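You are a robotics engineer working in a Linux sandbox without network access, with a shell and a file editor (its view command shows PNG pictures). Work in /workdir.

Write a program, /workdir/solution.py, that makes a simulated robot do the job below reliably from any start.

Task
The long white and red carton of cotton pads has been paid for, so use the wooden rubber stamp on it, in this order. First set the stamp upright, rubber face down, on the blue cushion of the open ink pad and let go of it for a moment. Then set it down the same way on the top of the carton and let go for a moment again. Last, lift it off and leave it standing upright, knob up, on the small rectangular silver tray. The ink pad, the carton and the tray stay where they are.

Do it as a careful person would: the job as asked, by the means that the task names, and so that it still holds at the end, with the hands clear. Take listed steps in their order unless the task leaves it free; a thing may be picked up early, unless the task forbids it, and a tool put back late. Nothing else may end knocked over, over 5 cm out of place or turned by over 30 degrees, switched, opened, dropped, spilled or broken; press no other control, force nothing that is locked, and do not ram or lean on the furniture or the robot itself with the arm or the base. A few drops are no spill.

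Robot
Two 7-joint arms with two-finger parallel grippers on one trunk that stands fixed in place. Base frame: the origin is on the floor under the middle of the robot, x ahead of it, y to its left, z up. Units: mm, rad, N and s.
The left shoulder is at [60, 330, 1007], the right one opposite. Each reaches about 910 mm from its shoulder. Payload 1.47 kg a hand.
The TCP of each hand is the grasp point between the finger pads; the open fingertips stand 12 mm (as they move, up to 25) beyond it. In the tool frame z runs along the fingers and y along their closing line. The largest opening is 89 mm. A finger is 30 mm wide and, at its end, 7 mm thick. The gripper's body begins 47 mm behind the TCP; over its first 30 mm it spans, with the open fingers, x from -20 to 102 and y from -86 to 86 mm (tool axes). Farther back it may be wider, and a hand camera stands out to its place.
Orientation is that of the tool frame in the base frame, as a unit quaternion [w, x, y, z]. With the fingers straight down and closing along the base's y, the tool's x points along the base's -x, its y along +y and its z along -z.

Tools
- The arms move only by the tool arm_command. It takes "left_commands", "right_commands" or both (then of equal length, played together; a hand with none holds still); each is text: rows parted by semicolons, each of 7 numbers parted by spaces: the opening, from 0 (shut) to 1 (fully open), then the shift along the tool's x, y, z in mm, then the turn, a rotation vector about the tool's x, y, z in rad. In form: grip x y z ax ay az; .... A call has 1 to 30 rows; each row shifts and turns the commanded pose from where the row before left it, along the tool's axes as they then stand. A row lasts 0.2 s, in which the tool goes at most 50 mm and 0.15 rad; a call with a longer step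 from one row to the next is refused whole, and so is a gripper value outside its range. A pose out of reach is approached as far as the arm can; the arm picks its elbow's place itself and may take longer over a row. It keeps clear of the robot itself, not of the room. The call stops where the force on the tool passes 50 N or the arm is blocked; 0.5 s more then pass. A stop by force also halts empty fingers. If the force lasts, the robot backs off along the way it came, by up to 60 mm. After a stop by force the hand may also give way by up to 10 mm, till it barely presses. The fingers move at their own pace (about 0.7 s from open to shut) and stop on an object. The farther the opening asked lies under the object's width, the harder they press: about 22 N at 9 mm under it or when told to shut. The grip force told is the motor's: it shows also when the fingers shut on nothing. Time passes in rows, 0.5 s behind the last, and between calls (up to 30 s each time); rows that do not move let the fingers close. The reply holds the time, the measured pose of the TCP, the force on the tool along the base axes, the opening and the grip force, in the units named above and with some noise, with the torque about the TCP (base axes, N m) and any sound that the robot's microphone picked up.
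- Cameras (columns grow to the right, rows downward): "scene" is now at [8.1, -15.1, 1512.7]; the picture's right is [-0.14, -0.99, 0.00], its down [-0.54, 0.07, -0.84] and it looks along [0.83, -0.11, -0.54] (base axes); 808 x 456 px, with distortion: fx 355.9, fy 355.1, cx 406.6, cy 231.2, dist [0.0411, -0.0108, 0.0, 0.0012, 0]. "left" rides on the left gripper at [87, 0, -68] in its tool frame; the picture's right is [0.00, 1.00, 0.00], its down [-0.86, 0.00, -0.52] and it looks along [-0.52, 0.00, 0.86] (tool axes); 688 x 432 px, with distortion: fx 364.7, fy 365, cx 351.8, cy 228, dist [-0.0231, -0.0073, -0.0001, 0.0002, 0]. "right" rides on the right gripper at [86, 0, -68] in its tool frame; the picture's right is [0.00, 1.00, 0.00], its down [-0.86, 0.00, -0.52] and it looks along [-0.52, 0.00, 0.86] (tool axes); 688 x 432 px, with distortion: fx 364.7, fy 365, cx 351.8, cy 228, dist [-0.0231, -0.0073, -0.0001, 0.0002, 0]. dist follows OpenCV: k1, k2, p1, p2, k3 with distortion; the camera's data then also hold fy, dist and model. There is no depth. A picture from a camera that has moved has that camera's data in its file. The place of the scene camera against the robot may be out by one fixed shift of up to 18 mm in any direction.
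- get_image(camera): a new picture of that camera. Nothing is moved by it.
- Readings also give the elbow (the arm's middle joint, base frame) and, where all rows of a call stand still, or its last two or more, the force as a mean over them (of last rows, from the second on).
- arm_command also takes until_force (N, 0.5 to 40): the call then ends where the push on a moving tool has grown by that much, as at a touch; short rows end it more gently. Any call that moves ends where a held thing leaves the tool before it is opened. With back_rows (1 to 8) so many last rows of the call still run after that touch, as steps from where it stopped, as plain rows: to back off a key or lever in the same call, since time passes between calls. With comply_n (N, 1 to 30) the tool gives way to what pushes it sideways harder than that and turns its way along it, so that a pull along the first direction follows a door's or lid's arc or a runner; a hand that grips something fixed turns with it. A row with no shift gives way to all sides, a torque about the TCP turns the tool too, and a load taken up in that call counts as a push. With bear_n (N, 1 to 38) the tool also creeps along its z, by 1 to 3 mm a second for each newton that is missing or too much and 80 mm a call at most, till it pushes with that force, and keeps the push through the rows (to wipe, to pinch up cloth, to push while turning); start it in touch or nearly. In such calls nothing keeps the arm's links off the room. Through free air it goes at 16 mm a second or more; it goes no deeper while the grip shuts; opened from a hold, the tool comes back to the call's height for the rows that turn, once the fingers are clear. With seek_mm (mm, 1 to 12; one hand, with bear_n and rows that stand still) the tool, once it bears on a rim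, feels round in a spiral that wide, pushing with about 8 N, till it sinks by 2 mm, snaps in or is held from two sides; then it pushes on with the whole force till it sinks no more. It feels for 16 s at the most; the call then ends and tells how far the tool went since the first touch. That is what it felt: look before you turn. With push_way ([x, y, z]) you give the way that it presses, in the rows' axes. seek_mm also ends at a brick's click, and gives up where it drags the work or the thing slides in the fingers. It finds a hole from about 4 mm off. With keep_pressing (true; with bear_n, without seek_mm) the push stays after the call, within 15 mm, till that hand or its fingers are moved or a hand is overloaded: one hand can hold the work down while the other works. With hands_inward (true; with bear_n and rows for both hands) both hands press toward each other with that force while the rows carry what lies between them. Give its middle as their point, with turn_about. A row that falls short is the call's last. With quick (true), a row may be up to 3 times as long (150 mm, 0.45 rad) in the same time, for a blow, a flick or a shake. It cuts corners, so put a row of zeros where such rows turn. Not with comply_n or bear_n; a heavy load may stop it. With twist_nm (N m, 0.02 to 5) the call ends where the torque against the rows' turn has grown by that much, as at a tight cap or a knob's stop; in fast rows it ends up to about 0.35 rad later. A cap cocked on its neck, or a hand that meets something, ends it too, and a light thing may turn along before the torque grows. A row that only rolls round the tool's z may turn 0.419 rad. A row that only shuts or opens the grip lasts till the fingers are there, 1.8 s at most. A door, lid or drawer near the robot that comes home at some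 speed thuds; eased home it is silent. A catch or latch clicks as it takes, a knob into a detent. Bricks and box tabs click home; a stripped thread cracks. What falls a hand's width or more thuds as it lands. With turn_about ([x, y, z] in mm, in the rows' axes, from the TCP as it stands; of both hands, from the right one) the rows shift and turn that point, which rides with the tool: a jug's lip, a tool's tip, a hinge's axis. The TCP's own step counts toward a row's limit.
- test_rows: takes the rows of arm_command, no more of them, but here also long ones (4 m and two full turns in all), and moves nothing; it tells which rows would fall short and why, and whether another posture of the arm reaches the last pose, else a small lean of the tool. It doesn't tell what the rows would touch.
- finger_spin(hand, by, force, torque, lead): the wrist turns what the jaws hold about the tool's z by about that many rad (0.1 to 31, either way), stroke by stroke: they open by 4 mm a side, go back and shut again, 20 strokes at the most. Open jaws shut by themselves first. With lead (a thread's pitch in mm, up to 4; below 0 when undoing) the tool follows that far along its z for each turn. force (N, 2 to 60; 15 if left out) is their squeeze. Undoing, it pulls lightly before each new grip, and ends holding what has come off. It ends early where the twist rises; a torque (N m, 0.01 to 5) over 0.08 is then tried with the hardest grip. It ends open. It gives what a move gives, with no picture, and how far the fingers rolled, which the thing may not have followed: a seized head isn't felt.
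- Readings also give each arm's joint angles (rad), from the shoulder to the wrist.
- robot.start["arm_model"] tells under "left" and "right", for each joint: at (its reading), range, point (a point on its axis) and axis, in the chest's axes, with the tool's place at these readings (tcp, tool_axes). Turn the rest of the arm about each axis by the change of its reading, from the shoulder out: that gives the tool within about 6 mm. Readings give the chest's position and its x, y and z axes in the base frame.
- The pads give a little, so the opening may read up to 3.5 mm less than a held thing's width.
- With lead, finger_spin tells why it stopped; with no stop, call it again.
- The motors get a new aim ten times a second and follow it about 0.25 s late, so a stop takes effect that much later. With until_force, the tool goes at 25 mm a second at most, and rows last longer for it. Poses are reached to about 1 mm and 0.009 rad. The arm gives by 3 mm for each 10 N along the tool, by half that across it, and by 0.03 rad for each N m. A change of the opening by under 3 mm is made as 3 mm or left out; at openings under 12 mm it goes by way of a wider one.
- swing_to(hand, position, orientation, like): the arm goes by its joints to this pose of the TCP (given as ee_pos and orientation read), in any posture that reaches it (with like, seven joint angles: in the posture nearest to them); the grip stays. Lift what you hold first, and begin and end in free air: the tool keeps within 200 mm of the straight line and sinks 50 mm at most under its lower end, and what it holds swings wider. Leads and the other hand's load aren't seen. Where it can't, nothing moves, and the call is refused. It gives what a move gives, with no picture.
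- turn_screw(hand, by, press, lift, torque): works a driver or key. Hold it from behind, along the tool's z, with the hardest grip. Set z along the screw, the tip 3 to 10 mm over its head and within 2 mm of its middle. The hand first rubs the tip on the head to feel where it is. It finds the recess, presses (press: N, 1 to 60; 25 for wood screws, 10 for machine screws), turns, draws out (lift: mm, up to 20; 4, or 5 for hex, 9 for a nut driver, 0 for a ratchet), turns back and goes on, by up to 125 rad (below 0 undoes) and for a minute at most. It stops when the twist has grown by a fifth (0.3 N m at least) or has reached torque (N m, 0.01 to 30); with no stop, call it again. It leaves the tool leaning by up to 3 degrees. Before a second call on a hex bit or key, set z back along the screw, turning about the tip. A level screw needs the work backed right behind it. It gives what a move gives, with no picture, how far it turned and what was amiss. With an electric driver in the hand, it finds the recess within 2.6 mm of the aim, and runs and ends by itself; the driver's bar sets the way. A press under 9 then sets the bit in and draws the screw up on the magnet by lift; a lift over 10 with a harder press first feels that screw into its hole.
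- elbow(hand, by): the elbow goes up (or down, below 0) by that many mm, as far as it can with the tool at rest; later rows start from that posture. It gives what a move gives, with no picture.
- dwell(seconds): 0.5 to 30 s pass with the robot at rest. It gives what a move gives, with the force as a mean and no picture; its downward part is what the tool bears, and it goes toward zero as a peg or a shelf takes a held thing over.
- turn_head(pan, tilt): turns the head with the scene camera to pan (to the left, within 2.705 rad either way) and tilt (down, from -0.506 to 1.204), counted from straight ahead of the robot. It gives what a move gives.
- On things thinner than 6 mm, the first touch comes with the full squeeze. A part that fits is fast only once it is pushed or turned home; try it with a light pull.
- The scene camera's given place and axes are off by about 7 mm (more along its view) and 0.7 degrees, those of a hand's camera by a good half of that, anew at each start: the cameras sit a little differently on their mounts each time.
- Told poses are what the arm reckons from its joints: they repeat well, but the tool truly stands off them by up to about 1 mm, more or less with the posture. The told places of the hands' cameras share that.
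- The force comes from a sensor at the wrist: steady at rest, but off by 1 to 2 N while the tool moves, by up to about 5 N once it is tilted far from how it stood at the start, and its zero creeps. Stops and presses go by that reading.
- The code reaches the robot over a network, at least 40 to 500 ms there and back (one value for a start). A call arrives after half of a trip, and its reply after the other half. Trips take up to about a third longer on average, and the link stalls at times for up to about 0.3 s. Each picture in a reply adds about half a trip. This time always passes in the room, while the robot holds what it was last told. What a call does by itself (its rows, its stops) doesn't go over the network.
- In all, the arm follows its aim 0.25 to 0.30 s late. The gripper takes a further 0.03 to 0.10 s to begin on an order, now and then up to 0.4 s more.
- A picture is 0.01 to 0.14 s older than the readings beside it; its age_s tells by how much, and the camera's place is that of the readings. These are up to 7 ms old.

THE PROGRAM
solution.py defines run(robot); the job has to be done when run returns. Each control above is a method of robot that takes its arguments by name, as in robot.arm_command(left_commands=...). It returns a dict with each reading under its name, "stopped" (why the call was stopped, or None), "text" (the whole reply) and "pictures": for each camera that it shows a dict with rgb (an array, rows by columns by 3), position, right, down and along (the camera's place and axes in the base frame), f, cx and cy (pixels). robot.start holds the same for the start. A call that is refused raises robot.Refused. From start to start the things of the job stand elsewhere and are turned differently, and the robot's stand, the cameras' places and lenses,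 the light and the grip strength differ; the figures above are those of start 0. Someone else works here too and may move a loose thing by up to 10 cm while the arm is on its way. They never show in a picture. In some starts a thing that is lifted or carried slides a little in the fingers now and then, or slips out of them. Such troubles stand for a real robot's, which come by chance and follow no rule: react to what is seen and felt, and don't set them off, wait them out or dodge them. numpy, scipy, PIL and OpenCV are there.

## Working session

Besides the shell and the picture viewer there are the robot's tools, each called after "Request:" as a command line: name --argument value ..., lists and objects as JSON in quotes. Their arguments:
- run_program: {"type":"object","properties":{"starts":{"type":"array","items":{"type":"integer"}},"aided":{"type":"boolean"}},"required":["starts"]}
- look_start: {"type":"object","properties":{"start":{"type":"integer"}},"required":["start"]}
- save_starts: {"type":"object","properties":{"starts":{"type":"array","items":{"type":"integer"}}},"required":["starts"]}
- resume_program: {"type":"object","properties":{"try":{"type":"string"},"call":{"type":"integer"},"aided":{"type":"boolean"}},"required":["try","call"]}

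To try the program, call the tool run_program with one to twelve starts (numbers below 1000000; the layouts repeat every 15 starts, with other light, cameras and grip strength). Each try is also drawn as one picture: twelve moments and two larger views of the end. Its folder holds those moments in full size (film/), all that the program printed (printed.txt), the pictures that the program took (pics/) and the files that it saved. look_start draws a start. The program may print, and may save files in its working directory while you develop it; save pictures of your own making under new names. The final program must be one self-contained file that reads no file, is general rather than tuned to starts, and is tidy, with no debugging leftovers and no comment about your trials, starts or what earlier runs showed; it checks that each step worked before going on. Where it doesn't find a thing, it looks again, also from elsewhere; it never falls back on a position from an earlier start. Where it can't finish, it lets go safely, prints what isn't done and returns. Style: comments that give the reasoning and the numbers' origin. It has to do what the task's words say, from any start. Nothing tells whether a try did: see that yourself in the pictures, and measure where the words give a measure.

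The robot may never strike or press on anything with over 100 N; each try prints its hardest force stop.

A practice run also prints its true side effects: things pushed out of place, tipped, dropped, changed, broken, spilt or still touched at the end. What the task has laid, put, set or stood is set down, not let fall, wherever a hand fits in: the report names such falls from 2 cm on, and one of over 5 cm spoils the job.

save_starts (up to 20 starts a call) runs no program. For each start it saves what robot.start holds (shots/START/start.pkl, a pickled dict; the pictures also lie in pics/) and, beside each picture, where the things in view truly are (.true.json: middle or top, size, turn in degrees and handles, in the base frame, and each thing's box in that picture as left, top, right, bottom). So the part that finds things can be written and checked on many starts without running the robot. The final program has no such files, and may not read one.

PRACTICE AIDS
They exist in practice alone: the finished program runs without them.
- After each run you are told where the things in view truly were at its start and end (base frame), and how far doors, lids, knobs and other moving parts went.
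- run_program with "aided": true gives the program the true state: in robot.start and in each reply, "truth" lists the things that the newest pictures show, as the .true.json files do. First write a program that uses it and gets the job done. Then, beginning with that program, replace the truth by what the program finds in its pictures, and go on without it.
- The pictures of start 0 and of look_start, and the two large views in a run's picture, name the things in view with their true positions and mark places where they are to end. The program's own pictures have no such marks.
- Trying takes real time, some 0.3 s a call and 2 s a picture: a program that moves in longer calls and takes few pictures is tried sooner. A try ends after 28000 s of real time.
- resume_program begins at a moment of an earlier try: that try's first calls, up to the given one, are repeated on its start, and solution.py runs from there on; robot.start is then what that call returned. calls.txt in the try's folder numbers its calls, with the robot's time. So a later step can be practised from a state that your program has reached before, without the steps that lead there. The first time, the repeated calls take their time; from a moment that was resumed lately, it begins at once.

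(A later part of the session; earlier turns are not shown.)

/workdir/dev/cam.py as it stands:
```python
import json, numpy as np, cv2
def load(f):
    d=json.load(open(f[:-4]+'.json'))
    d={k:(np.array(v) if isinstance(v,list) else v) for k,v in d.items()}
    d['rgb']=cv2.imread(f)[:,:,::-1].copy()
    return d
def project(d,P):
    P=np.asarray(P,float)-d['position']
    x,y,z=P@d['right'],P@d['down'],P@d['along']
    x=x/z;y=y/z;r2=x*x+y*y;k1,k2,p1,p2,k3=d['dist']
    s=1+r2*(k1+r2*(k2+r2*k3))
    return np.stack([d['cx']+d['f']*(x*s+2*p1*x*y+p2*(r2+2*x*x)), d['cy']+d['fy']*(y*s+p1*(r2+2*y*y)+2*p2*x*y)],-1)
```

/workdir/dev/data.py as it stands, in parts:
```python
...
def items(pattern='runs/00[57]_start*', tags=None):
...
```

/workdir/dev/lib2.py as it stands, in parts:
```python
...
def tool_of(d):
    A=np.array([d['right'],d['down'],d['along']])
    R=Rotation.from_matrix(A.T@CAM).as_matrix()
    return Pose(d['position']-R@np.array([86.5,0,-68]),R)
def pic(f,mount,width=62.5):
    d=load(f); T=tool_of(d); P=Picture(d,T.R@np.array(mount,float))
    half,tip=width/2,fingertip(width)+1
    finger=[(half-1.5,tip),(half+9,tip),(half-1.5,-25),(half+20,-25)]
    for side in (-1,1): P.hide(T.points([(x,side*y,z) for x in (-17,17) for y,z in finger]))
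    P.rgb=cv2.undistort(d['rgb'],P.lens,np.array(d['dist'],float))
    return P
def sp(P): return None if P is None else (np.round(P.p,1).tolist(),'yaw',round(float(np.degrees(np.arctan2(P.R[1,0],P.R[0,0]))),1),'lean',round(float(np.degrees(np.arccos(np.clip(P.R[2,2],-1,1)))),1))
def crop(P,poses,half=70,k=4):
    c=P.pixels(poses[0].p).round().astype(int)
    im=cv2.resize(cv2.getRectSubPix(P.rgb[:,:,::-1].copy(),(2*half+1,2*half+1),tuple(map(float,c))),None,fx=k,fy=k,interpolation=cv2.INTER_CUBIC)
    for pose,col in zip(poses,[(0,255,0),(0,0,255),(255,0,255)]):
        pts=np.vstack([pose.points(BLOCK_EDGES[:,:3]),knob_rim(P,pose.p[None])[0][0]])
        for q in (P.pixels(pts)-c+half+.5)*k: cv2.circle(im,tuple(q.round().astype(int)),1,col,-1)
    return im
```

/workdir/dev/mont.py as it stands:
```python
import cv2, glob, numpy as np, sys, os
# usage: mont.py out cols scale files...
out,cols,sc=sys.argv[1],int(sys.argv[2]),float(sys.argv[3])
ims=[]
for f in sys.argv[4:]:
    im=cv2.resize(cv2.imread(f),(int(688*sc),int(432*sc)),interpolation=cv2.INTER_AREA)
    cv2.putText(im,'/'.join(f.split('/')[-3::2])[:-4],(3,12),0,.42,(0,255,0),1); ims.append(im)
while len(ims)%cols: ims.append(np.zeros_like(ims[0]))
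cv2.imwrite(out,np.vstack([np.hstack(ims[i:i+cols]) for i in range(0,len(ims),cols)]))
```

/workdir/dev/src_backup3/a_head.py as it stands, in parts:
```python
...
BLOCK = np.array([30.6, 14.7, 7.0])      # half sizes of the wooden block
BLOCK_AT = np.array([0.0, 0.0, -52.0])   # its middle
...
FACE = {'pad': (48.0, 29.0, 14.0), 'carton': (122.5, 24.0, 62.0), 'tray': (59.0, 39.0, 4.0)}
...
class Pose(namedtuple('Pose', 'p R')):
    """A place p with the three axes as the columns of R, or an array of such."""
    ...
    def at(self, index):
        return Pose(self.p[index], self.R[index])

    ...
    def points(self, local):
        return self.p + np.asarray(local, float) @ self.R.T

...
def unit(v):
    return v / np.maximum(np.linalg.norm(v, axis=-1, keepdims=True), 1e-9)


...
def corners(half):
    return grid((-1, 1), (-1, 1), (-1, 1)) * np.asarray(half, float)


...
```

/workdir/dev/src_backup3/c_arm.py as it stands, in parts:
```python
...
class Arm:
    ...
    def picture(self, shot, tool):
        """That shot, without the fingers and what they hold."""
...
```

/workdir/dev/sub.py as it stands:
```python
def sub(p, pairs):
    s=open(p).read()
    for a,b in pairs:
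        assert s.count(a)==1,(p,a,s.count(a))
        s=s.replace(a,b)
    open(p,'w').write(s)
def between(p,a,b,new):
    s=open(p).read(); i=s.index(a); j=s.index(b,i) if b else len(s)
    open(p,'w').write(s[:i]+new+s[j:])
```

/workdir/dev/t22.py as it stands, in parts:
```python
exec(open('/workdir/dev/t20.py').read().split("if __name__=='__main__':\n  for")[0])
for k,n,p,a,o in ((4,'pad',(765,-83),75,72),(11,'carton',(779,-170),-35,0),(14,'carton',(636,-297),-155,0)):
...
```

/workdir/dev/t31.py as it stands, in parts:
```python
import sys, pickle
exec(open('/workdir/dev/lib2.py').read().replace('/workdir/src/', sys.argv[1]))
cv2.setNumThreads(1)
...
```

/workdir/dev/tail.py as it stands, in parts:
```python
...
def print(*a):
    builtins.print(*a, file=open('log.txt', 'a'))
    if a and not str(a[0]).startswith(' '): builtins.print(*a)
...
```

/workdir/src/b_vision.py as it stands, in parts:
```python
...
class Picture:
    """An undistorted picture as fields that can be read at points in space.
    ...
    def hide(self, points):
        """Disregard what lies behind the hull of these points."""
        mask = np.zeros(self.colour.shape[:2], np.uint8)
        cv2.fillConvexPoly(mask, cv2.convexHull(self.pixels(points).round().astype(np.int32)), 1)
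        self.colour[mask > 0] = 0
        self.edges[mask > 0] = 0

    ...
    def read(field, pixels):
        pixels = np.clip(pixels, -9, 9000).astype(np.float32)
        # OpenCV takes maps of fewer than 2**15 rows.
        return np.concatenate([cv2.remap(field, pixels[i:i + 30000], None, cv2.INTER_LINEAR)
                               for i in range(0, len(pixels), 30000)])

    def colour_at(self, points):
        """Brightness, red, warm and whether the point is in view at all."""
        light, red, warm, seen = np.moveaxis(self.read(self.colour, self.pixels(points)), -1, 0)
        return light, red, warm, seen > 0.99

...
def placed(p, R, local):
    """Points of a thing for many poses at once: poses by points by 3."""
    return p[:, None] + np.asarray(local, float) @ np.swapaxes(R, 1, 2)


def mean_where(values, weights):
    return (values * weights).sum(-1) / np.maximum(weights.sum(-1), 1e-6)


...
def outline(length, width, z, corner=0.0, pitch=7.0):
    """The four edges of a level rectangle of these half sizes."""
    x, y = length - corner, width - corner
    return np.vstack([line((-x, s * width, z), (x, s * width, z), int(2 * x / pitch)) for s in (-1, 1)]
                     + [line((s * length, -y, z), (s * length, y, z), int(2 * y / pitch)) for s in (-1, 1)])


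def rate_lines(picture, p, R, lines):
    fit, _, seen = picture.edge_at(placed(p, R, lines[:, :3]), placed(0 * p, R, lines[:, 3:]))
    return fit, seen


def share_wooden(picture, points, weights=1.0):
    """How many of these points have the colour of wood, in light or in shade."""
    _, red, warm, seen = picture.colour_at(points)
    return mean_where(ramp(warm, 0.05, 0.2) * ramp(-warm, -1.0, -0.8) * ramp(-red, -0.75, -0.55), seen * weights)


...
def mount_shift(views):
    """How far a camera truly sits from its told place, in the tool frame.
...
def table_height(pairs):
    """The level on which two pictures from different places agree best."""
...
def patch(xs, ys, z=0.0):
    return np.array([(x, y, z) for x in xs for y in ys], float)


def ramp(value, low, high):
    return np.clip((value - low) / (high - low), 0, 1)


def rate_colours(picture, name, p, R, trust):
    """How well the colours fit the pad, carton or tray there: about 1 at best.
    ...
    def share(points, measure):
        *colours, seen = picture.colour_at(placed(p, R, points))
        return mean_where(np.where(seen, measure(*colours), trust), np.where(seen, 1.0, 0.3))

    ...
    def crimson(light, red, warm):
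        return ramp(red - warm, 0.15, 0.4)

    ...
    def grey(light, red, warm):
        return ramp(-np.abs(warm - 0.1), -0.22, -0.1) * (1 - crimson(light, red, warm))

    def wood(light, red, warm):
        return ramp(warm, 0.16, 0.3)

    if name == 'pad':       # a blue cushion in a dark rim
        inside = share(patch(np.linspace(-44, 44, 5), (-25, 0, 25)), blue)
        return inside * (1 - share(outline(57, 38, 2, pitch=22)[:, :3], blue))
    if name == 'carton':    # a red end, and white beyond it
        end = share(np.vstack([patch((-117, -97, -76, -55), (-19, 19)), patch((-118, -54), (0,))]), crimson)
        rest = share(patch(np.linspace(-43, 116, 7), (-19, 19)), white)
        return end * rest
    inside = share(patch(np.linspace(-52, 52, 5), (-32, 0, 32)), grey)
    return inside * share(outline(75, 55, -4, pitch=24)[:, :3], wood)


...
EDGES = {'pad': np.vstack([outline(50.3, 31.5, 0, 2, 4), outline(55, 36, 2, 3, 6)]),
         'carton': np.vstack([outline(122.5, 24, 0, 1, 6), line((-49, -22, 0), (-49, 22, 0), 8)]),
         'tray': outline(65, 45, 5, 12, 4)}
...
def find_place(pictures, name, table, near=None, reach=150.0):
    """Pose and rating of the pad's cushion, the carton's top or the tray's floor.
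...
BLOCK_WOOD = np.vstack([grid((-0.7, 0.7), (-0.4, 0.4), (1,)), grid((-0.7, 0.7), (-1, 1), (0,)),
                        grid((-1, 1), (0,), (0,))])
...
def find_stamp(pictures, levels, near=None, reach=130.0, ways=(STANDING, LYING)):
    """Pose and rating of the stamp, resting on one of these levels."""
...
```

Request:
run_program --starts '[108,109,110,111,112,113,114,121]'

```text
start 108: the program ran to its end; ended at 187 s after 81 calls; force stops 0; side effects: none; picture: runs/017_start108/film.png
truly, at the start (base frame, mm): rubber stamp middle [556.0, -438.0, 839.0], turned 171.0 degrees; ink pad top [557.0, -204.0, 814.0], turned -105.0 degrees; cotton pad carton middle [647.0, -456.0, 831.0], turned -80.0 degrees; silver tray top [679.0, 232.0, 804.0], turned 87.0 degrees; ink pad middle [592.0, -213.0, 808.0], turned -105.0 degrees
truly, at the end (base frame, mm): rubber stamp middle [681.0, 234.0, 843.0], turned -79.0 degrees; ink pad top [557.0, -203.0, 814.0], turned -105.0 degrees; cotton pad carton middle [647.0, -456.0, 831.0], turned -80.0 degrees; silver tray top [679.0, 232.0, 804.0], turned 87.0 degrees; ink pad middle [592.0, -212.0, 808.0], turned -105.0 degrees; spray bottle trigger middle [815.0, 612.0, 1025.0], turned to -0.0 degrees (shut 0.0, open 20.0)
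truly, parts that move: spray bottle trigger turns from 0 (shut) to 20 (open) degrees: -0 at the start, -0 to -0 on the way, -0 at the end; coil winder crank turns from 0 (shut) to 360 (open) degrees: 0 at the start, 0 to 0 on the way, 0 at the end; copper wire reel turns from 0 (shut) to 360 (open) degrees: 0 at the start, 0 to 0 on the way, 0 at the end; ultrasonic cleaner lid turns from 0 (shut) to 98 (open) degrees: -0 at the start, -0 to -0 on the way, -0 at the end
The stamp stands on the ink pad.
The stamp stands on the carton.
The stamp stands on the tray.

start 109: the program ran to its end; ended at 171 s after 82 calls; force stops 0; side effects: none; picture: runs/017_start109/film.png
truly, at the start (base frame, mm): rubber stamp middle [662.0, -235.0, 839.0], turned -167.0 degrees; ink pad top [702.0, 91.0, 814.0], turned 79.0 degrees; cotton pad carton middle [674.0, -477.0, 831.0], turned -113.0 degrees; silver tray top [714.0, 245.0, 804.0], turned 19.0 degrees; ink pad middle [666.0, 98.0, 808.0], turned 79.0 degrees
truly, at the end (base frame, mm): rubber stamp middle [714.0, 245.0, 843.0], turned -11.0 degrees; ink pad top [702.0, 91.0, 814.0], turned 79.0 degrees; cotton pad carton middle [674.0, -477.0, 831.0], turned -113.0 degrees; silver tray top [714.0, 245.0, 804.0], turned 19.0 degrees
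truly, parts that move: coil winder crank turns from 0 (shut) to 360 (open) degrees: 0 at the start, 0 to 0 on the way, 0 at the end; copper wire reel turns from 0 (shut) to 360 (open) degrees: 0 at the start, 0 to 0 on the way, 0 at the end
The stamp stands on the ink pad.
The stamp stands on the carton.
The stamp stands on the tray.

start 110: the program ran to its end; ended at 218 s after 111 calls; force stops 0; side effects: none; picture: runs/017_start110/film.png
truly, at the start (base frame, mm): rubber stamp middle [659.0, -349.0, 839.0], turned -100.0 degrees; ink pad top [632.0, -47.0, 814.0], turned -165.0 degrees; cotton pad carton middle [665.0, -606.0, 831.0], turned 53.0 degrees; silver tray top [655.0, 117.0, 804.0], turned -86.0 degrees; ink pad middle [642.0, -82.0, 808.0], turned -165.0 degrees
truly, at the end (base frame, mm): rubber stamp middle [655.0, 117.0, 843.0], turned -71.0 degrees; ink pad top [633.0, -47.0, 814.0], turned -165.0 degrees; cotton pad carton middle [665.0, -607.0, 831.0], turned 53.0 degrees; silver tray top [655.0, 117.0, 804.0], turned -85.0 degrees
truly, parts that move: coil winder crank turns from 0 (shut) to 360 (open) degrees: 0 at the start, 0 to 0 on the way, 0 at the end; copper wire reel turns from 0 (shut) to 360 (open) degrees: 0 at the start, 0 to 0 on the way, 0 at the end; punch guide turns from 0 (shut) to 100 (open) degrees: -0 at the start, -0 to -0 on the way, -0 at the end
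Not found: the tray.
The stamp stands on the ink pad.
The stamp stands on the carton.
The stamp stands on the tray.

start 111: the program ran to its end; ended at 187 s after 76 calls; force stops 0; side effects: none; picture: runs/017_start111/film.png
truly, at the start (base frame, mm): rubber stamp middle [618.0, -351.0, 839.0], turned 43.0 degrees; ink pad top [577.0, -17.0, 814.0], turned -65.0 degrees; cotton pad carton middle [615.0, -565.0, 831.0], turned 70.0 degrees; silver tray top [618.0, 283.0, 804.0], turned -99.0 degrees; ink pad middle [610.0, -2.0, 808.0], turned -65.0 degrees
truly, at the end (base frame, mm): rubber stamp middle [613.0, 291.0, 843.0], turned 93.0 degrees; ink pad top [577.0, -17.0, 814.0], turned -65.0 degrees; cotton pad carton middle [615.0, -565.0, 831.0], turned 70.0 degrees; silver tray top [618.0, 283.0, 804.0], turned -99.0 degrees; silver display tray middle [618.0, 283.0, 804.0], turned -99.0 degrees
truly, parts that move: spray bottle trigger turns from 0 (shut) to 20 (open) degrees: -0 at the start, -0 to -0 on the way, -0 at the end; coil winder crank turns from 0 (shut) to 360 (open) degrees: 0 at the start, 0 to 0 on the way, 0 at the end; copper wire reel turns from 0 (shut) to 360 (open) degrees: 0 at the start, 0 to 0 on the way, 0 at the end; punch case lid turns from 0 (shut) to 105 (open) degrees: -0 at the start, -0 to -0 on the way, -0 at the end
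The stamp stands on the ink pad.
The stamp stands on the carton.
The stamp stands on the tray.

start 112: the program ran to its end; ended at 193 s after 94 calls; force stops 0; side effects: none; picture: runs/017_start112/film.png
truly, at the start (base frame, mm): rubber stamp middle [596.0, 13.0, 839.0], turned -38.0 degrees; ink pad top [664.0, 284.0, 814.0], turned -72.0 degrees; cotton pad carton middle [626.0, -149.0, 831.0], turned -39.0 degrees; silver tray top [669.0, 450.0, 804.0], turned 171.0 degrees
truly, at the end (base frame, mm): rubber stamp middle [680.0, 457.0, 843.0], turned -54.0 degrees; ink pad top [672.0, 281.0, 814.0], turned -72.0 degrees; cotton pad carton middle [626.0, -149.0, 831.0], turned -39.0 degrees; silver tray top [669.0, 450.0, 804.0], turned 171.0 degrees; silver display tray middle [669.0, 450.0, 804.0], turned 171.0 degrees; ink pad middle [706.0, 292.0, 808.0], turned -72.0 degrees
truly, parts that move: punch case lid turns from 0 (shut) to 105 (open) degrees: -0 at the start, -0 to -0 on the way, -0 at the end; ultrasonic cleaner start key slides from 0 (shut) to 2 (open) mm: -0 at the start, -0 to -0 on the way, -0 at the end; spray bottle trigger turns from 0 (shut) to 20 (open) degrees: -0 at the start, -0 to -0 on the way, -0 at the end
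The stamp stands on the ink pad.
The stamp stands on the carton.
The stamp has slipped out of the left hand.
The stamp stands on the tray.

start 113: the program ran to its end; ended at 162 s after 75 calls; force stops 0; side effects: none; picture: runs/017_start113/film.png
truly, at the start (base frame, mm): rubber stamp middle [601.0, -294.0, 839.0], turned -169.0 degrees; ink pad top [630.0, -79.0, 814.0], turned 156.0 degrees; cotton pad carton middle [645.0, -587.0, 831.0], turned -87.0 degrees; silver tray top [667.0, 152.0, 804.0], turned -90.0 degrees; ink pad middle [615.0, -112.0, 808.0], turned 156.0 degrees; silver display tray middle [667.0, 152.0, 804.0], turned -90.0 degrees
truly, at the end (base frame, mm): rubber stamp middle [667.0, 152.0, 843.0], turned 104.0 degrees; ink pad top [630.0, -78.0, 814.0], turned 156.0 degrees; cotton pad carton middle [645.0, -587.0, 831.0], turned -87.0 degrees; silver tray top [667.0, 152.0, 804.0], turned -90.0 degrees
truly, parts that move: spray bottle trigger turns from 0 (shut) to 20 (open) degrees: -0 at the start, -0 to -0 on the way, -0 at the end; copper wire reel turns from 0 (shut) to 360 (open) degrees: 0 at the start, 0 to 0 on the way, 0 at the end; coil winder crank turns from 0 (shut) to 360 (open) degrees: 0 at the start, 0 to 0 on the way, 0 at the end
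The stamp stands on the ink pad.
The stamp stands on the carton.
The stamp stands on the tray.

start 114: the program ran to its end; ended at 289 s after 121 calls; force stops 0; side effects: none; picture: runs/017_start114/film.png
truly, at the start (base frame, mm): rubber stamp middle [697.0, -170.0, 839.0], turned -108.0 degrees; ink pad top [518.0, -113.0, 814.0], turned -81.0 degrees; cotton pad carton middle [682.0, -460.0, 831.0], turned -108.0 degrees; silver tray top [628.0, 391.0, 804.0], turned 76.0 degrees; ink pad middle [554.0, -107.0, 808.0], turned -81.0 degrees
truly, at the end (base frame, mm): rubber stamp middle [630.0, 388.0, 843.0], turned 56.0 degrees; ink pad top [517.0, -111.0, 814.0], turned -81.0 degrees; cotton pad carton middle [682.0, -460.0, 831.0], turned -108.0 degrees; silver tray top [628.0, 391.0, 804.0], turned 76.0 degrees; silver display tray middle [628.0, 391.0, 804.0], turned 76.0 degrees; spray bottle trigger middle [815.0, 612.0, 1025.0], turned to -0.0 degrees (shut 0.0, open 20.0)
truly, parts that move: spray bottle trigger turns from 0 (shut) to 20 (open) degrees: -0 at the start, -0 to -0 on the way, -0 at the end; punch case lid turns from 0 (shut) to 105 (open) degrees: -0 at the start, -0 to -0 on the way, -0 at the end; coil winder crank turns from 0 (shut) to 360 (open) degrees: 0 at the start, 0 to 0 on the way, 0 at the end; copper wire reel turns from 0 (shut) to 360 (open) degrees: 0 at the start, 0 to 0 on the way, 0 at the end
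The stamp stands on the ink pad.
The stamp stands on the carton.
The stamp is not where it was expected.
The stamp stands on the tray.

start 121: the program ran to its end; ended at 164 s after 74 calls; force stops 0; side effects: none; picture: runs/017_start121/film.png
truly, at the start (base frame, mm): rubber stamp middle [663.0, -254.0, 839.0], turned 21.0 degrees; ink pad top [628.0, -23.0, 814.0], turned -166.0 degrees; cotton pad carton middle [773.0, -473.0, 831.0], turned -85.0 degrees; silver tray top [719.0, 146.0, 804.0], turned -90.0 degrees; ink pad middle [637.0, -58.0, 808.0], turned -166.0 degrees
truly, at the end (base frame, mm): rubber stamp middle [719.0, 148.0, 843.0], turned -79.0 degrees; ink pad top [628.0, -23.0, 814.0], turned -166.0 degrees; cotton pad carton middle [773.0, -473.0, 831.0], turned -85.0 degrees; silver tray top [719.0, 146.0, 804.0], turned -90.0 degrees
truly, parts that move: spray bottle trigger turns from 0 (shut) to 20 (open) degrees: -0 at the start, -0 to -0 on the way, -0 at the end; punch guide turns from 0 (shut) to 100 (open) degrees: -0 at the start, -0 to -0 on the way, -0 at the end; coil winder crank turns from 0 (shut) to 360 (open) degrees: 0 at the start, 0 to 0 on the way, 0 at the end; copper wire reel turns from 0 (shut) to 360 (open) degrees: 0 at the start, 0 to 0 on the way, 0 at the end; punch case lid turns from 0 (shut) to 105 (open) degrees: -0 at the start, -0 to -0 on the way, -0 at the end
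The stamp stands on the ink pad.
The stamp stands on the carton.
The stamp stands on the tray.
```

```bash
cd /workdir; P=runs/017_start110/pics; ls $P/*.png | sed 's/.*\///' | tr '\n' ' '; python3 dev/mont.py /tmp/m.png 3 0.75 $(ls $P/*.png | sed -n 4,15p); ls runs/017_start114/pics/*.png | sed 's/.*\///' | tr '\n' ' '
```

```text
000_left.png 000_right.png 000_scene.png 002_left.png 005_right.png 007_left.png 009_right.png 012_left.png 014_right.png 017_left.png 019_right.png 022_left.png 024_right.png 026_left.png 029_right.png 032_left.png 034_right.png 036_left.png 039_right.png 041_left.png 043_right.png 046_left.png 048_right.png 050_left.png 053_right.png 055_left.png 057_right.png 061_right.png 063_right.png 072_right.png 081_right.png 083_right.png 086_right.png 088_right.png 097_right.png 105_right.png 107_right.png 110_right.png 112_right.png 122_right.png 130_right.png 132_right.png 000_left.png 000_right.png 000_scene.png 002_left.png 005_right.png 007_left.png 009_right.png 012_left.png 014_right.png 018_right.png 021_right.png 030_right.png 039_right.png 041_right.png 044_right.png 046_right.png 055_right.png 065_right.png 067_right.png 070_right.png 072_right.png 082_left.png 085_left.png 089_left.png 104_right.png 106_right.png 109_right.png 111_right.png 120_left.png 123_left.png 135_left.png 143_left.png 145_left.png 
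```

View /tmp/m.png

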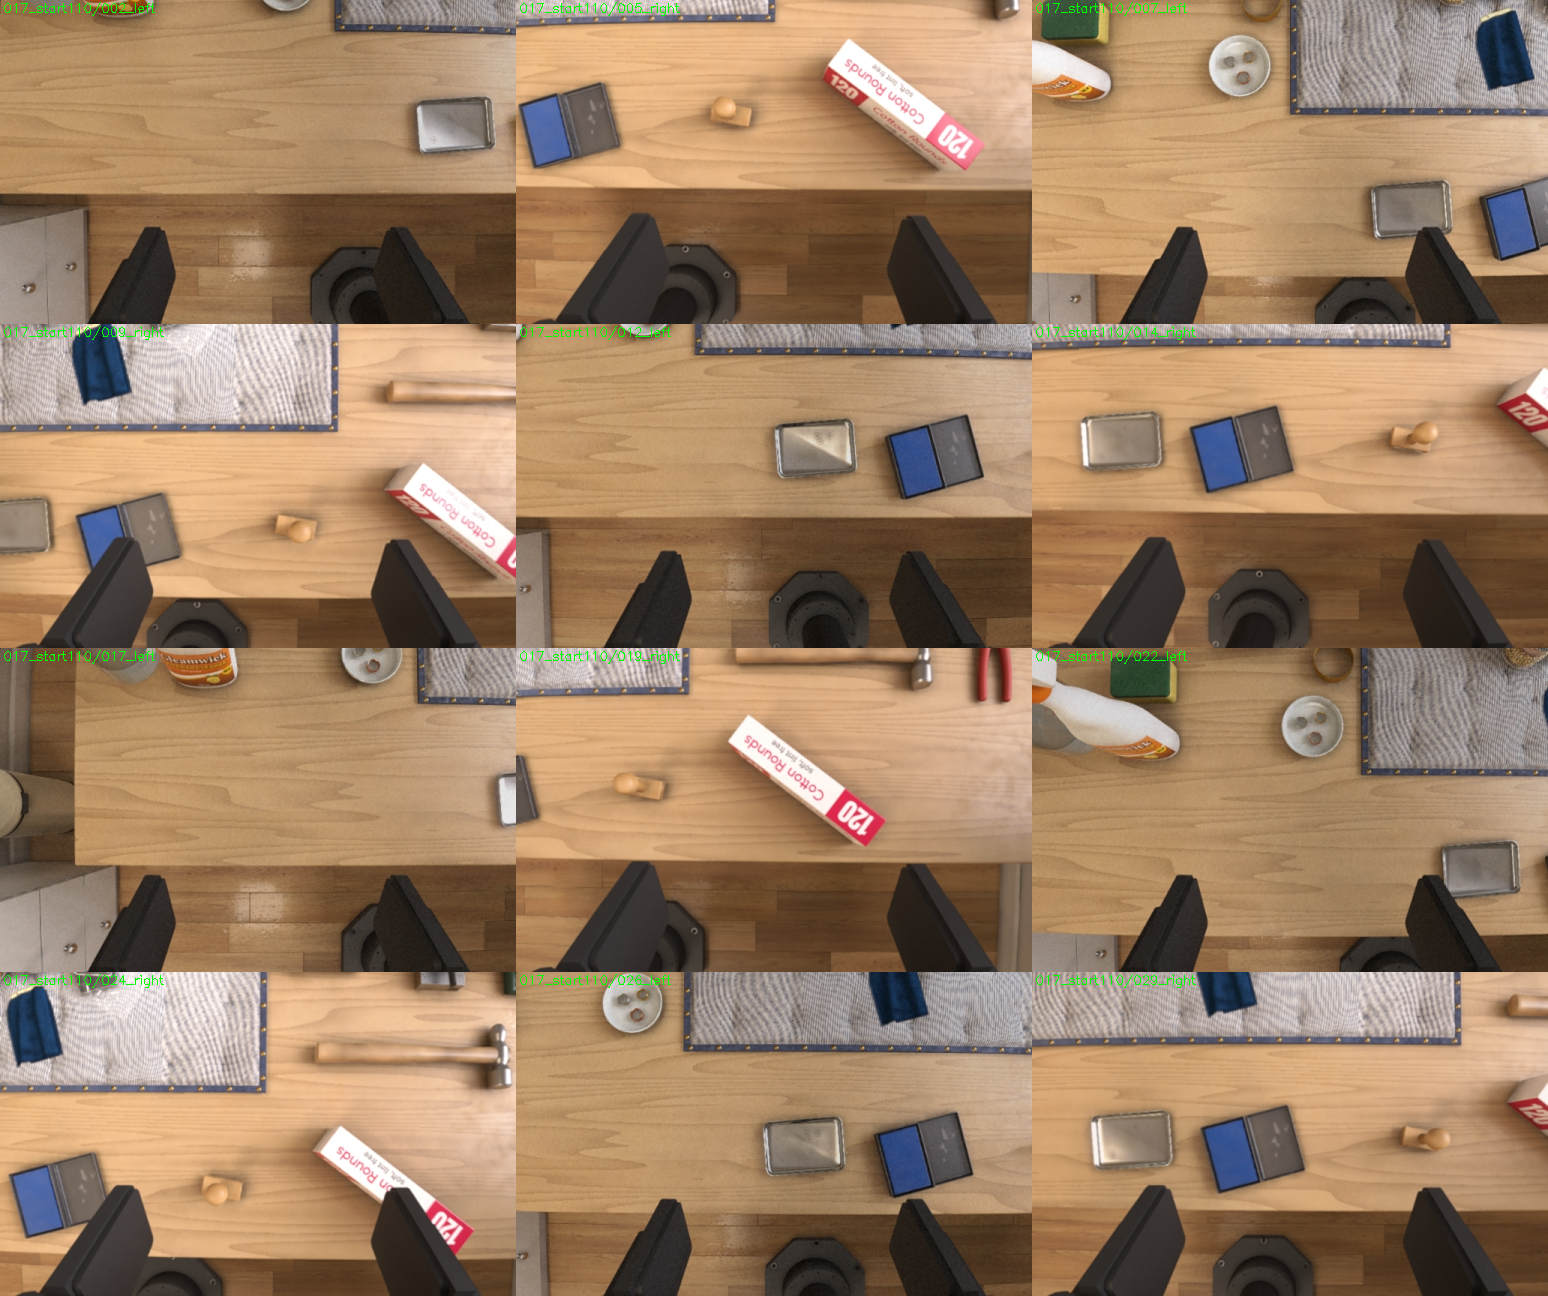

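```bash
cd /workdir; cat > dev/t33.py <<'E'
exec(open('/workdir/dev/lib2.py').read())
import re
def survey(run,k=0):
    fs=sorted(glob.glob(run+'/pics/*.png'))[3+6*k:9+6*k]
    out={}
    for side in ('left','right'):
        ds=[load(f) for f in sorted(glob.glob(run+'/pics/*.png'))[3:9] if side in f]
        m=mount_shift([(Picture(d),tool_of(d)) for d in ds])
        out[side]=[pic(f,m,88.8) for f in fs if side in f]
    return out['left'],out['right']
if __name__=='__main__':
  for k in range(4):
    L,R=survey('/workdir/runs/017_start110',k)
    if k==0: t=table_height([*zip(L,L[1:]),*zip(R,R[1:])]); print(t)
    for name in FACE:
        f,r=find_place(L+R,name,t); print(k,name,sp(f),round(r,2))
    f=find_place(L+R,'tray',t)[0]
    for P in L+R:
        p,Rm=f.at(np.newaxis)
        fit,seen=rate_lines(P,p,Rm,EDGES['tray'])
        if seen.mean()>0:
            a=P.colour_at(placed(p,Rm,patch(np.linspace(-52,52,5),(-32,0,32)))); b=P.colour_at(placed(p,Rm,outline(75,55,-4,pitch=24)[:,:3]))
            print('   seen %.2f col %.2f edge %.2f'%(seen.mean(),rate_colours(P,'tray',p,Rm,.3)[0],mean_where(fit,seen)[0]),'in',[round(float(np.median(x[a[3]])),2) for x in a[:3]],'out',[round(float(np.median(x[b[3]])),2) for x in b[:3]])
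E
python3 dev/t33.py
```

```text
803.6230934808432
0 pad ([635.1, -50.4, 814.9], 'yaw', 15.5, 'lean', 0.0) 1.08
0 carton ([666.4, -608.0, 866.7], 'yaw', 53.1, 'lean', 0.0) 0.88
0 tray ([655.0, 114.4, 804.4], 'yaw', 94.8, 'lean', 0.0) 0.77
   seen 1.00 col 0.37 edge 1.07 in [4.93, 0.05, 0.02] out [5.02, 0.18, 0.2]
   seen 0.81 col 0.76 edge 1.14 in [4.81, 0.09, 0.09] out [5.0, 0.2, 0.28]
   seen 1.00 col 0.95 edge 1.08 in [4.9, 0.1, 0.12] out [4.96, 0.21, 0.3]
   seen 0.52 col 0.76 edge 0.77 in [4.95, 0.13, 0.15] out [5.18, 0.23, 0.33]
   seen 1.00 col 0.95 edge 1.06 in [4.88, 0.12, 0.15] out [5.05, 0.23, 0.32]
1 pad ([635.8, -49.6, 812.6], 'yaw', 15.1, 'lean', 0.0) 1.08
1 carton ([668.3, -608.7, 865.1], 'yaw', 53.8, 'lean', 0.0) 0.86
1 tray ([654.3, 115.4, 809.5], 'yaw', 94.2, 'lean', 0.0) 0.79
   seen 0.21 col 0.23 edge 1.29 in [5.46, 0.0, -0.0] out [5.02, 0.19, 0.2]
   seen 0.79 col 0.52 edge 0.92 in [4.75, 0.08, 0.08] out [4.99, 0.19, 0.24]
   seen 1.00 col 0.97 edge 1.00 in [4.84, 0.1, 0.13] out [4.89, 0.21, 0.3]
   seen 1.00 col 1.00 edge 0.90 in [4.8, 0.12, 0.13] out [5.0, 0.23, 0.32]
2 pad ([635.3, -50.2, 815.6], 'yaw', 15.1, 'lean', 0.0) 1.07
2 carton ([666.6, -607.8, 866.5], 'yaw', 53.2, 'lean', 0.0) 0.86
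2 tray ([655.7, 114.3, 805.0], 'yaw', 95.6, 'lean', 0.0) 0.79
   seen 1.00 col 0.38 edge 1.15 in [5.03, 0.05, 0.02] out [5.13, 0.18, 0.2]
   seen 0.81 col 0.78 edge 1.09 in [4.78, 0.09, 0.09] out [4.97, 0.2, 0.28]
   seen 1.00 col 0.97 edge 1.07 in [4.96, 0.09, 0.12] out [5.0, 0.21, 0.3]
   seen 0.55 col 0.76 edge 0.88 in [4.84, 0.13, 0.15] out [5.1, 0.23, 0.33]
   seen 1.00 col 0.95 edge 1.05 in [4.94, 0.13, 0.15] out [5.11, 0.23, 0.32]
3 pad ([636.0, -49.5, 812.6], 'yaw', 15.2, 'lean', 0.0) 1.08
3 carton ([667.6, -608.1, 868.2], 'yaw', 53.7, 'lean', 0.0) 0.87
3 tray ([657.3, 115.3, 810.8], 'yaw', 94.1, 'lean', 0.0) 0.8
   seen 0.23 col 0.24 edge 0.84 in [5.48, 0.0, -0.01] out [5.06, 0.2, 0.2]
   seen 0.80 col 0.60 edge 0.87 in [4.74, 0.08, 0.08] out [5.01, 0.2, 0.26]
   seen 1.00 col 0.97 edge 0.92 in [4.91, 0.09, 0.12] out [4.99, 0.21, 0.3]
   seen 1.00 col 1.00 edge 0.98 in [4.88, 0.12, 0.13] out [5.02, 0.23, 0.32]
```

```bash
cd /workdir; cat > dev/t34.py <<'E'
# cache mounts, table and place poses of every run's first survey
__name__='x'; exec(open('/workdir/dev/t33.py').read())
import pickle,os
C=pickle.load(open('/workdir/dev/surveys.pkl','rb')) if os.path.exists('/workdir/dev/surveys.pkl') else {}
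for run in sorted(glob.glob('/workdir/runs/0*_start*')):
    n=int(run.split('/')[-1][:3])
    if n<12 or n in (14,16) or run in C: continue
    L,R=survey(run); t=table_height([*zip(L,L[1:]),*zip(R,R[1:])])
    C[run]=dict(table=t,places={k:(tuple(f),r) for k in FACE for f,r in [find_place(L+R,k,t)] if f is not None})
    f=Pose(*C[run]['places']['tray'][0]); p,Rm=f.at(np.newaxis); s=''
    for P in L+R:
        a=P.colour_at(placed(p,Rm,patch(np.linspace(-52,52,5),(-32,0,32)))); b=P.colour_at(placed(p,Rm,outline(75,55,-4,pitch=24)[:,:3]))
        if a[3].mean()>.7: s+=' %.0f/%.0f'%(100*np.median(a[2][a[3]]),100*np.median(b[2][b[3]]))
    print(run[14:],[round(v[1],2) for v in C[run]['places'].values()],s,flush=True)
pickle.dump(C,open('/workdir/dev/surveys.pkl','wb'))
E
python3 dev/t34.py
```

```text
012_start14 [0.97, 1.04, 0.89]  19/37 23/43 23/44 11/33
012_start19 [1.1, 1.04, 1.05]  15/38 15/36 16/37 18/39
012_start2 [0.99, 0.76, 1.04]  19/40 19/40 18/41
012_start24 [1.0, 0.99, 1.05]  13/35 4/34 15/36
012_start25 [1.06, 0.95, 1.07]  13/32 5/32 13/33
012_start7 [1.04, 0.85, 1.01]  11/31 11/33 11/34
013_start24 [1.0, 1.0, 1.05]  14/35 3/34 15/36
013_start25 [1.06, 0.96, 1.05]  13/32 5/32 13/33
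013_start26 [1.1, 1.1, 1.07]  15/37 17/38 17/38 18/39
013_start27 [1.12, 1.05, 1.05]  16/36 15/36 16/37
013_start28 [1.07, 1.08, 0.96]  11/30 12/32 6/32 13/34
013_start30 [1.04, 1.09, 1.09]  11/34 16/37 16/38 14/35
013_start31 [1.07, 1.04, 0.98]  12/32 15/35 15/37 17/38
013_start33 [1.11, 1.08, 1.05]  15/36 16/38 15/39 17/40
015_start100 [1.01, 0.95, 0.99]  14/35 7/34 14/35
015_start101 [1.13, 1.11, 1.07]  15/35 16/38 15/38 16/38
015_start102 [1.07, 1.0, 1.03]  11/32 17/33 16/35
015_start103 [1.04, 1.06, 0.98]  15/35 15/35 0/35 18/39
015_start104 [1.0, 1.05, 0.94]  10/32 14/35 15/35 17/38
015_start105 [1.05, 1.09, 1.04]  8/32 13/35 14/37 13/36
015_start106 [1.02, 1.06, 0.92]  14/30 16/37 18/39 16/39
015_start107 [1.07, 0.9, 1.01]  15/36 15/36 14/37
017_start108 [1.1, 1.07, 0.99]  12/32 14/35 14/36 14/38
017_start109 [1.12, 1.05, 1.07]  13/35 15/36 17/38 15/37
017_start110 [1.08, 0.88, 0.77]  2/20 9/28 12/30 15/32
017_start111 [1.0, 0.91, 1.01]  20/36 19/36 19/39
017_start112 [1.09, 0.74, 1.09]  15/36 16/35 16/38
017_start113 [1.05, 0.82, 0.94]  12/29 14/35 13/35 15/38
Still running in the background as job /tmp/bash_jobs.1000/5a51f10f601e (pid 6010).
```

```bash
cd /workdir; while pgrep -f t34.py >/dev/null; do sleep 3; done; cat > dev/t35.py <<'E'
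__name__='x'; exec(open('/workdir/dev/t33.py').read())
import pickle
C=pickle.load(open('/workdir/dev/surveys.pkl','rb'))
for run,c in C.items():
    if c['places']['carton'][1]>0.93: continue
    L,R=survey(run)
    f=Pose(*c['places']['carton'][0]); p,Rm=f.at(np.newaxis); print(run[14:],round(c['places']['carton'][1],2))
    for P in L+R:
        a=P.colour_at(placed(p,Rm,patch(np.linspace(-43, 116, 7), (-19, 19)))); b=P.colour_at(placed(p,Rm,np.vstack([patch((-117, -97, -76, -55), (-19, 19)), patch((-118, -54), (0,))])))
        fit,seen=rate_lines(P,p,Rm,EDGES['carton'])
        if seen.mean()>.2: print('   seen %.2f col %.2f edge %.2f'%(seen.mean(),rate_colours(P,'carton',p,Rm,.3)[0],mean_where(fit,seen)[0]),'white',[round(float(np.median(x[a[3]])),2) for x in a[:3]] if a[3].any() else '','red',[round(float(np.median(x[b[3]])),2) for x in b[:3]] if b[3].any() else '')
E
python3 dev/t35.py
```

```text
012_start2 0.76
   seen 0.26 col 0.13 edge 0.48 white  red [5.13, 0.28, -0.01]
   seen 0.77 col 0.76 edge 0.57 white [5.1, 0.05, 0.03] red [4.15, 0.5, -0.19]
   seen 0.75 col 0.71 edge 0.42 white [5.38, 0.03, 0.04] red [4.49, 0.67, -0.15]
   seen 1.00 col 1.00 edge 0.92 white [5.37, 0.01, 0.03] red [3.94, 1.23, -0.3]
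   seen 1.00 col 1.00 edge 1.07 white [5.48, 0.02, 0.04] red [3.8, 1.48, -0.49]
012_start7 0.85
   seen 0.72 col 0.87 edge 0.95 white [5.56, -0.02, -0.01] red [4.65, 0.85, -0.23]
   seen 1.00 col 1.00 edge 0.88 white [5.53, 0.01, 0.01] red [3.95, 1.54, -0.53]
   seen 0.47 col 0.27 edge 0.75 white [5.56, 0.01, 0.01] red 
   seen 1.00 col 1.00 edge 1.09 white [5.57, 0.0, 0.0] red [4.52, 1.05, -0.22]
015_start107 0.9
   seen 0.30 col 0.30 edge 0.99 white  red [4.47, 0.92, -0.18]
   seen 0.79 col 0.93 edge 1.12 white [5.53, 0.0, 0.0] red [4.02, 1.38, -0.42]
   seen 0.72 col 0.71 edge 0.92 white [5.54, 0.03, 0.03] red [4.18, 1.24, -0.37]
   seen 1.00 col 1.00 edge 1.07 white [5.47, 0.04, 0.04] red [3.88, 1.42, -0.42]
   seen 1.00 col 1.00 edge 1.06 white [5.44, 0.05, 0.04] red [3.61, 1.65, -0.58]
017_start110 0.88
   seen 1.00 col 1.00 edge 1.23 white [5.57, 0.0, 0.0] red [4.91, 0.64, -0.14]
   seen 0.70 col 0.61 edge 1.17 white [5.57, 0.0, 0.0] red [4.3, 1.14, -0.32]
017_start111 0.91
   seen 1.00 col 1.00 edge 1.26 white [5.57, 0.0, 0.0] red [4.55, 1.0, -0.22]
   seen 0.68 col 0.82 edge 1.22 white [5.48, 0.03, 0.03] red [3.96, 1.4, -0.42]
   seen 0.33 col 0.25 edge 1.25 white [5.54, 0.02, 0.01] red 
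017_start112 0.74
   seen 0.75 col 0.93 edge 1.13 white [5.49, 0.06, 0.05] red [3.96, 1.4, -0.39]
   seen 1.00 col 1.00 edge 1.01 white [5.57, -0.0, 0.0] red [4.36, 1.11, -0.25]
   seen 0.46 col 0.27 edge 0.97 white [5.57, 0.0, 0.0] red 
   seen 1.00 col 0.51 edge 1.09 white [5.57, 0.0, 0.0] red [5.22, 0.33, 0.04]
017_start113 0.82
   seen 1.00 col 1.00 edge 1.23 white [5.57, 0.0, 0.0] red [4.19, 1.37, -0.42]
   seen 0.65 col 0.78 edge 1.11 white [5.57, 0.0, 0.0] red [4.35, 1.21, -0.29]
   seen 0.39 col 0.08 edge 0.80 white  red [5.39, 0.14, 0.02]
```

```bash
cd /workdir; cp -r src dev/src_backup4; cat > /tmp/e5.py <<'E'
exec(open('dev/sub.py').read())
sub('src/b_vision.py', [
("return ramp(red - warm, 0.15, 0.4)", "return ramp(red - warm, 0.08, 0.28)     # glare fades it from over 1 to 0.3"),
("return ramp(-np.abs(warm - 0.1), -0.22, -0.1) * (1 - crimson(light, red, warm))\n\n    def wood(light, red, warm):\n        return ramp(warm, 0.16, 0.3)\n",
 "return ramp(-np.abs(warm - 0.1), -0.25, -0.14) * (1 - crimson(light, red, warm))\n"),
('''    inside = share(patch(np.linspace(-52, 52, 5), (-32, 0, 32)), grey)
    return inside * share(outline(75, 55, -4, pitch=24)[:, :3], wood)
''', '''    # Glare and colour cast shift silver and wood alike, and the wood stays about 0.2 warmer.
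    floor = patch(np.linspace(-52, 52, 5), (-32, 0, 32))
    silver = mean_where(*picture.colour_at(placed(p, R, floor))[2:])[:, None]
    around = share(outline(75, 55, -4, pitch=24)[:, :3], lambda light, red, warm: ramp(warm - silver, 0.06, 0.15))
    return share(floor, grey) * around
'''),
])
E
python3 /tmp/e5.py
cat > dev/t36.py <<'E'
import sys,pickle
_src=sys.argv[1]
_o=open
__name__='x'
exec(open('/workdir/dev/t33.py').read().replace("open('/workdir/dev/lib2.py').read()","open('/workdir/dev/lib2.py').read().replace('/workdir/src/',_src)"))
cv2.setNumThreads(1)
C=pickle.load(open('/workdir/dev/surveys.pkl','rb'))
res={k:[] for k in FACE}
for run,c in C.items():
    if '012_start2' in run and len(run.split('start')[1])==2: continue
    for name in sys.argv[2:]:
        L,R=survey(run); ps=L+R
        t=Pose(*c['places'][name][0])
        f,r=find_place(ps,name,c['table'])
        err=np.linalg.norm(f.p-t.p)
        for P in ps: P.hide(t.points(corners(np.array(FACE[name])*[1,1,0]+[10,10,2])))
        g,fr=find_place(ps,name,c['table'])
        one=max((find_place([P],name,c['table'])[1] for P in ps)) if name=='tray' else 0
        res[name].append((r,fr,err,one))
for name in sys.argv[2:]:
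    a=np.array(res[name]); print(name,'true',np.round(np.sort(a[:,0])[:6],2),'false',np.round(np.sort(a[:,1])[-6:],2),'single',np.round(np.sort(a[:,3])[-6:],2),'shift',np.round(np.sort(a[:,2])[-3:],1))
E
(OMP_NUM_THREADS=1 python3 dev/t36.py /workdir/dev/src_backup4/ tray carton > /tmp/old.log 2>&1 &) ; OMP_NUM_THREADS=1 python3 dev/t36.py /workdir/src/ tray carton > /tmp/new.log 2>&1; while pgrep -f t36.py >/dev/null; do sleep 3; done; cat /tmp/old.log /tmp/new.log
```

```text
Still running in the background as job /tmp/bash_jobs.1000/7b9409271701 (pid 6163).
```

```bash
cd /workdir; P=runs/017_start114/pics; python3 dev/mont.py /tmp/m.png 3 0.7 $P/072_right.png $P/082_left.png $P/085_left.png $P/089_left.png $P/104_right.png $P/106_right.png $P/120_left.png $P/123_left.png $P/135_left.png
```

```text
(no output)
```

View /tmp/m.png

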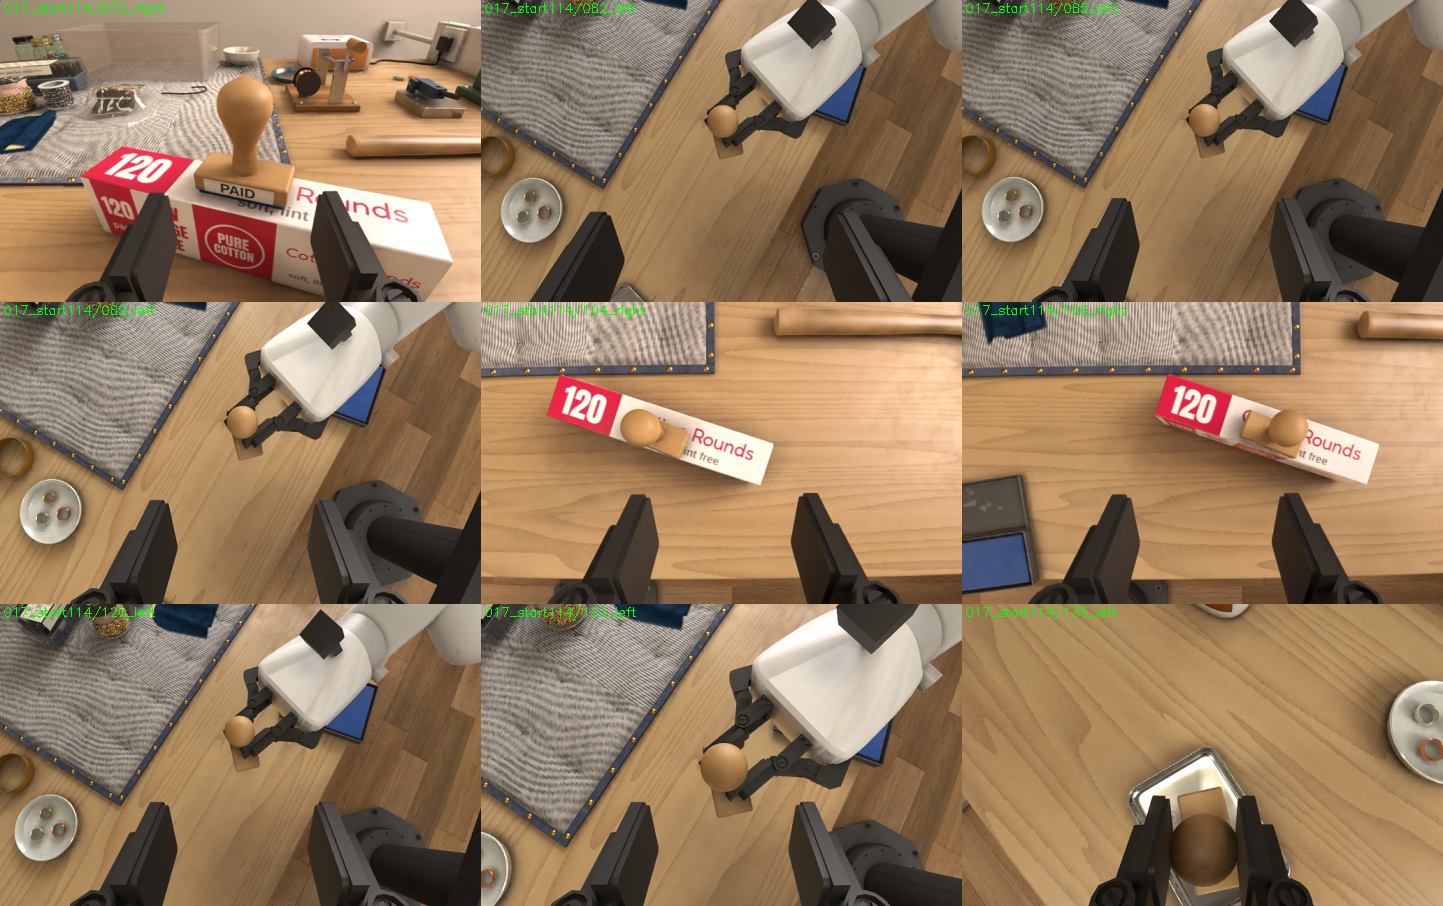

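```bash
cd /workdir; while pgrep -f t36.py >/dev/null; do sleep 3; done; cat /tmp/old.log /tmp/new.log
cat > dev/t37.py <<'E'
__name__='x'; exec(open('/workdir/dev/t33.py').read())
run='/workdir/runs/017_start114'
ds=[load(f) for f in sorted(glob.glob(run+'/pics/*.png'))[3:9] if 'left' in f]
m=mount_shift([(Picture(d),tool_of(d)) for d in ds])
new=rate_stamp
ns={}; exec(''.join(open(f).read() for f in sorted(glob.glob('/workdir/dev/src_backup3/[a-b]_*.py'))),ns)
ims=[]
for n in ('082','085','089','120','123'):
    P=pic(run+'/pics/'+n+'_left.png',m,88.8 if n=='082' else 62.5)
    a=find_stamp([P],[896.],np.array([620,50,958.])); b=ns['find_stamp']([P],[896.],np.array([620,50,958.]))
    p,R=b[0].p[None],b[0].R[None]; eye=(P.eye-p)[:,None]@R; wood=BLOCK_AT+BLOCK_WOOD*BLOCK
    sq=np.maximum((unit(eye - wood) * np.trunc(BLOCK_WOOD)).sum(-1), 0)
    print(n,sp(a[0]),round(a[1],2),'| old',sp(b[0]),round(b[1],2),share_wooden(P,placed(p,R,wood),sq))
    ims.append(crop(P,[a[0],b[0]],60,2))
cv2.imwrite('/tmp/m.png',np.hstack(ims))
E
python3 dev/t37.py
```

```text
tray true [0.77 0.89 0.89 0.92 0.94 0.94] false [0.6  0.61 0.62 0.63 0.63 0.65] single [0.73 0.74 0.74 0.74 0.76 0.79] shift [0.4 0.9 5. ]
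carton true [0.74 0.76 0.82 0.85 0.88 0.9 ] false [0.19 0.19 0.19 0.2  0.2  0.21] single [0. 0. 0. 0. 0. 0.] shift [0.1 0.1 0.2]
tray true [0.92 0.93 0.95 0.95 0.97 0.97] false [0.62 0.64 0.64 0.66 0.67 0.68] single [0.75 0.75 0.77 0.79 0.79 0.84] shift [1.4 1.5 3.5]
carton true [0.76 0.77 0.83 0.85 0.88 0.9 ] false [0.21 0.21 0.22 0.22 0.24 0.27] single [0. 0. 0. 0. 0. 0.] shift [0.2 0.5 0.9]
082 ([612.1, 14.8, 919.4], 'yaw', 69.7, 'lean', 107.8) 0.35 | old ([612.0, 14.8, 919.5], 'yaw', 69.6, 'lean', 107.8) 0.35 [0.96375716]
085 ([611.9, 15.1, 919.6], 'yaw', 70.0, 'lean', 107.8) 0.36 | old ([612.5, 14.7, 918.1], 'yaw', 70.7, 'lean', 107.8) 0.36 [0.98602427]
089 ([612.5, 14.4, 917.4], 'yaw', 70.9, 'lean', 107.8) 0.36 | old ([612.0, 14.9, 919.3], 'yaw', 70.2, 'lean', 107.8) 0.36 [0.98601395]
120 ([628.2, 61.9, 953.7], 'yaw', 137.5, 'lean', 0.0) 0.35 | old ([628.1, 62.0, 954.2], 'yaw', 137.4, 'lean', 0.0) 0.35 [1.]
123 ([627.1, 64.2, 955.6], 'yaw', 137.2, 'lean', 0.0) 0.32 | old ([627.1, 64.3, 956.0], 'yaw', 137.2, 'lean', 0.0) 0.32 [1.]
```

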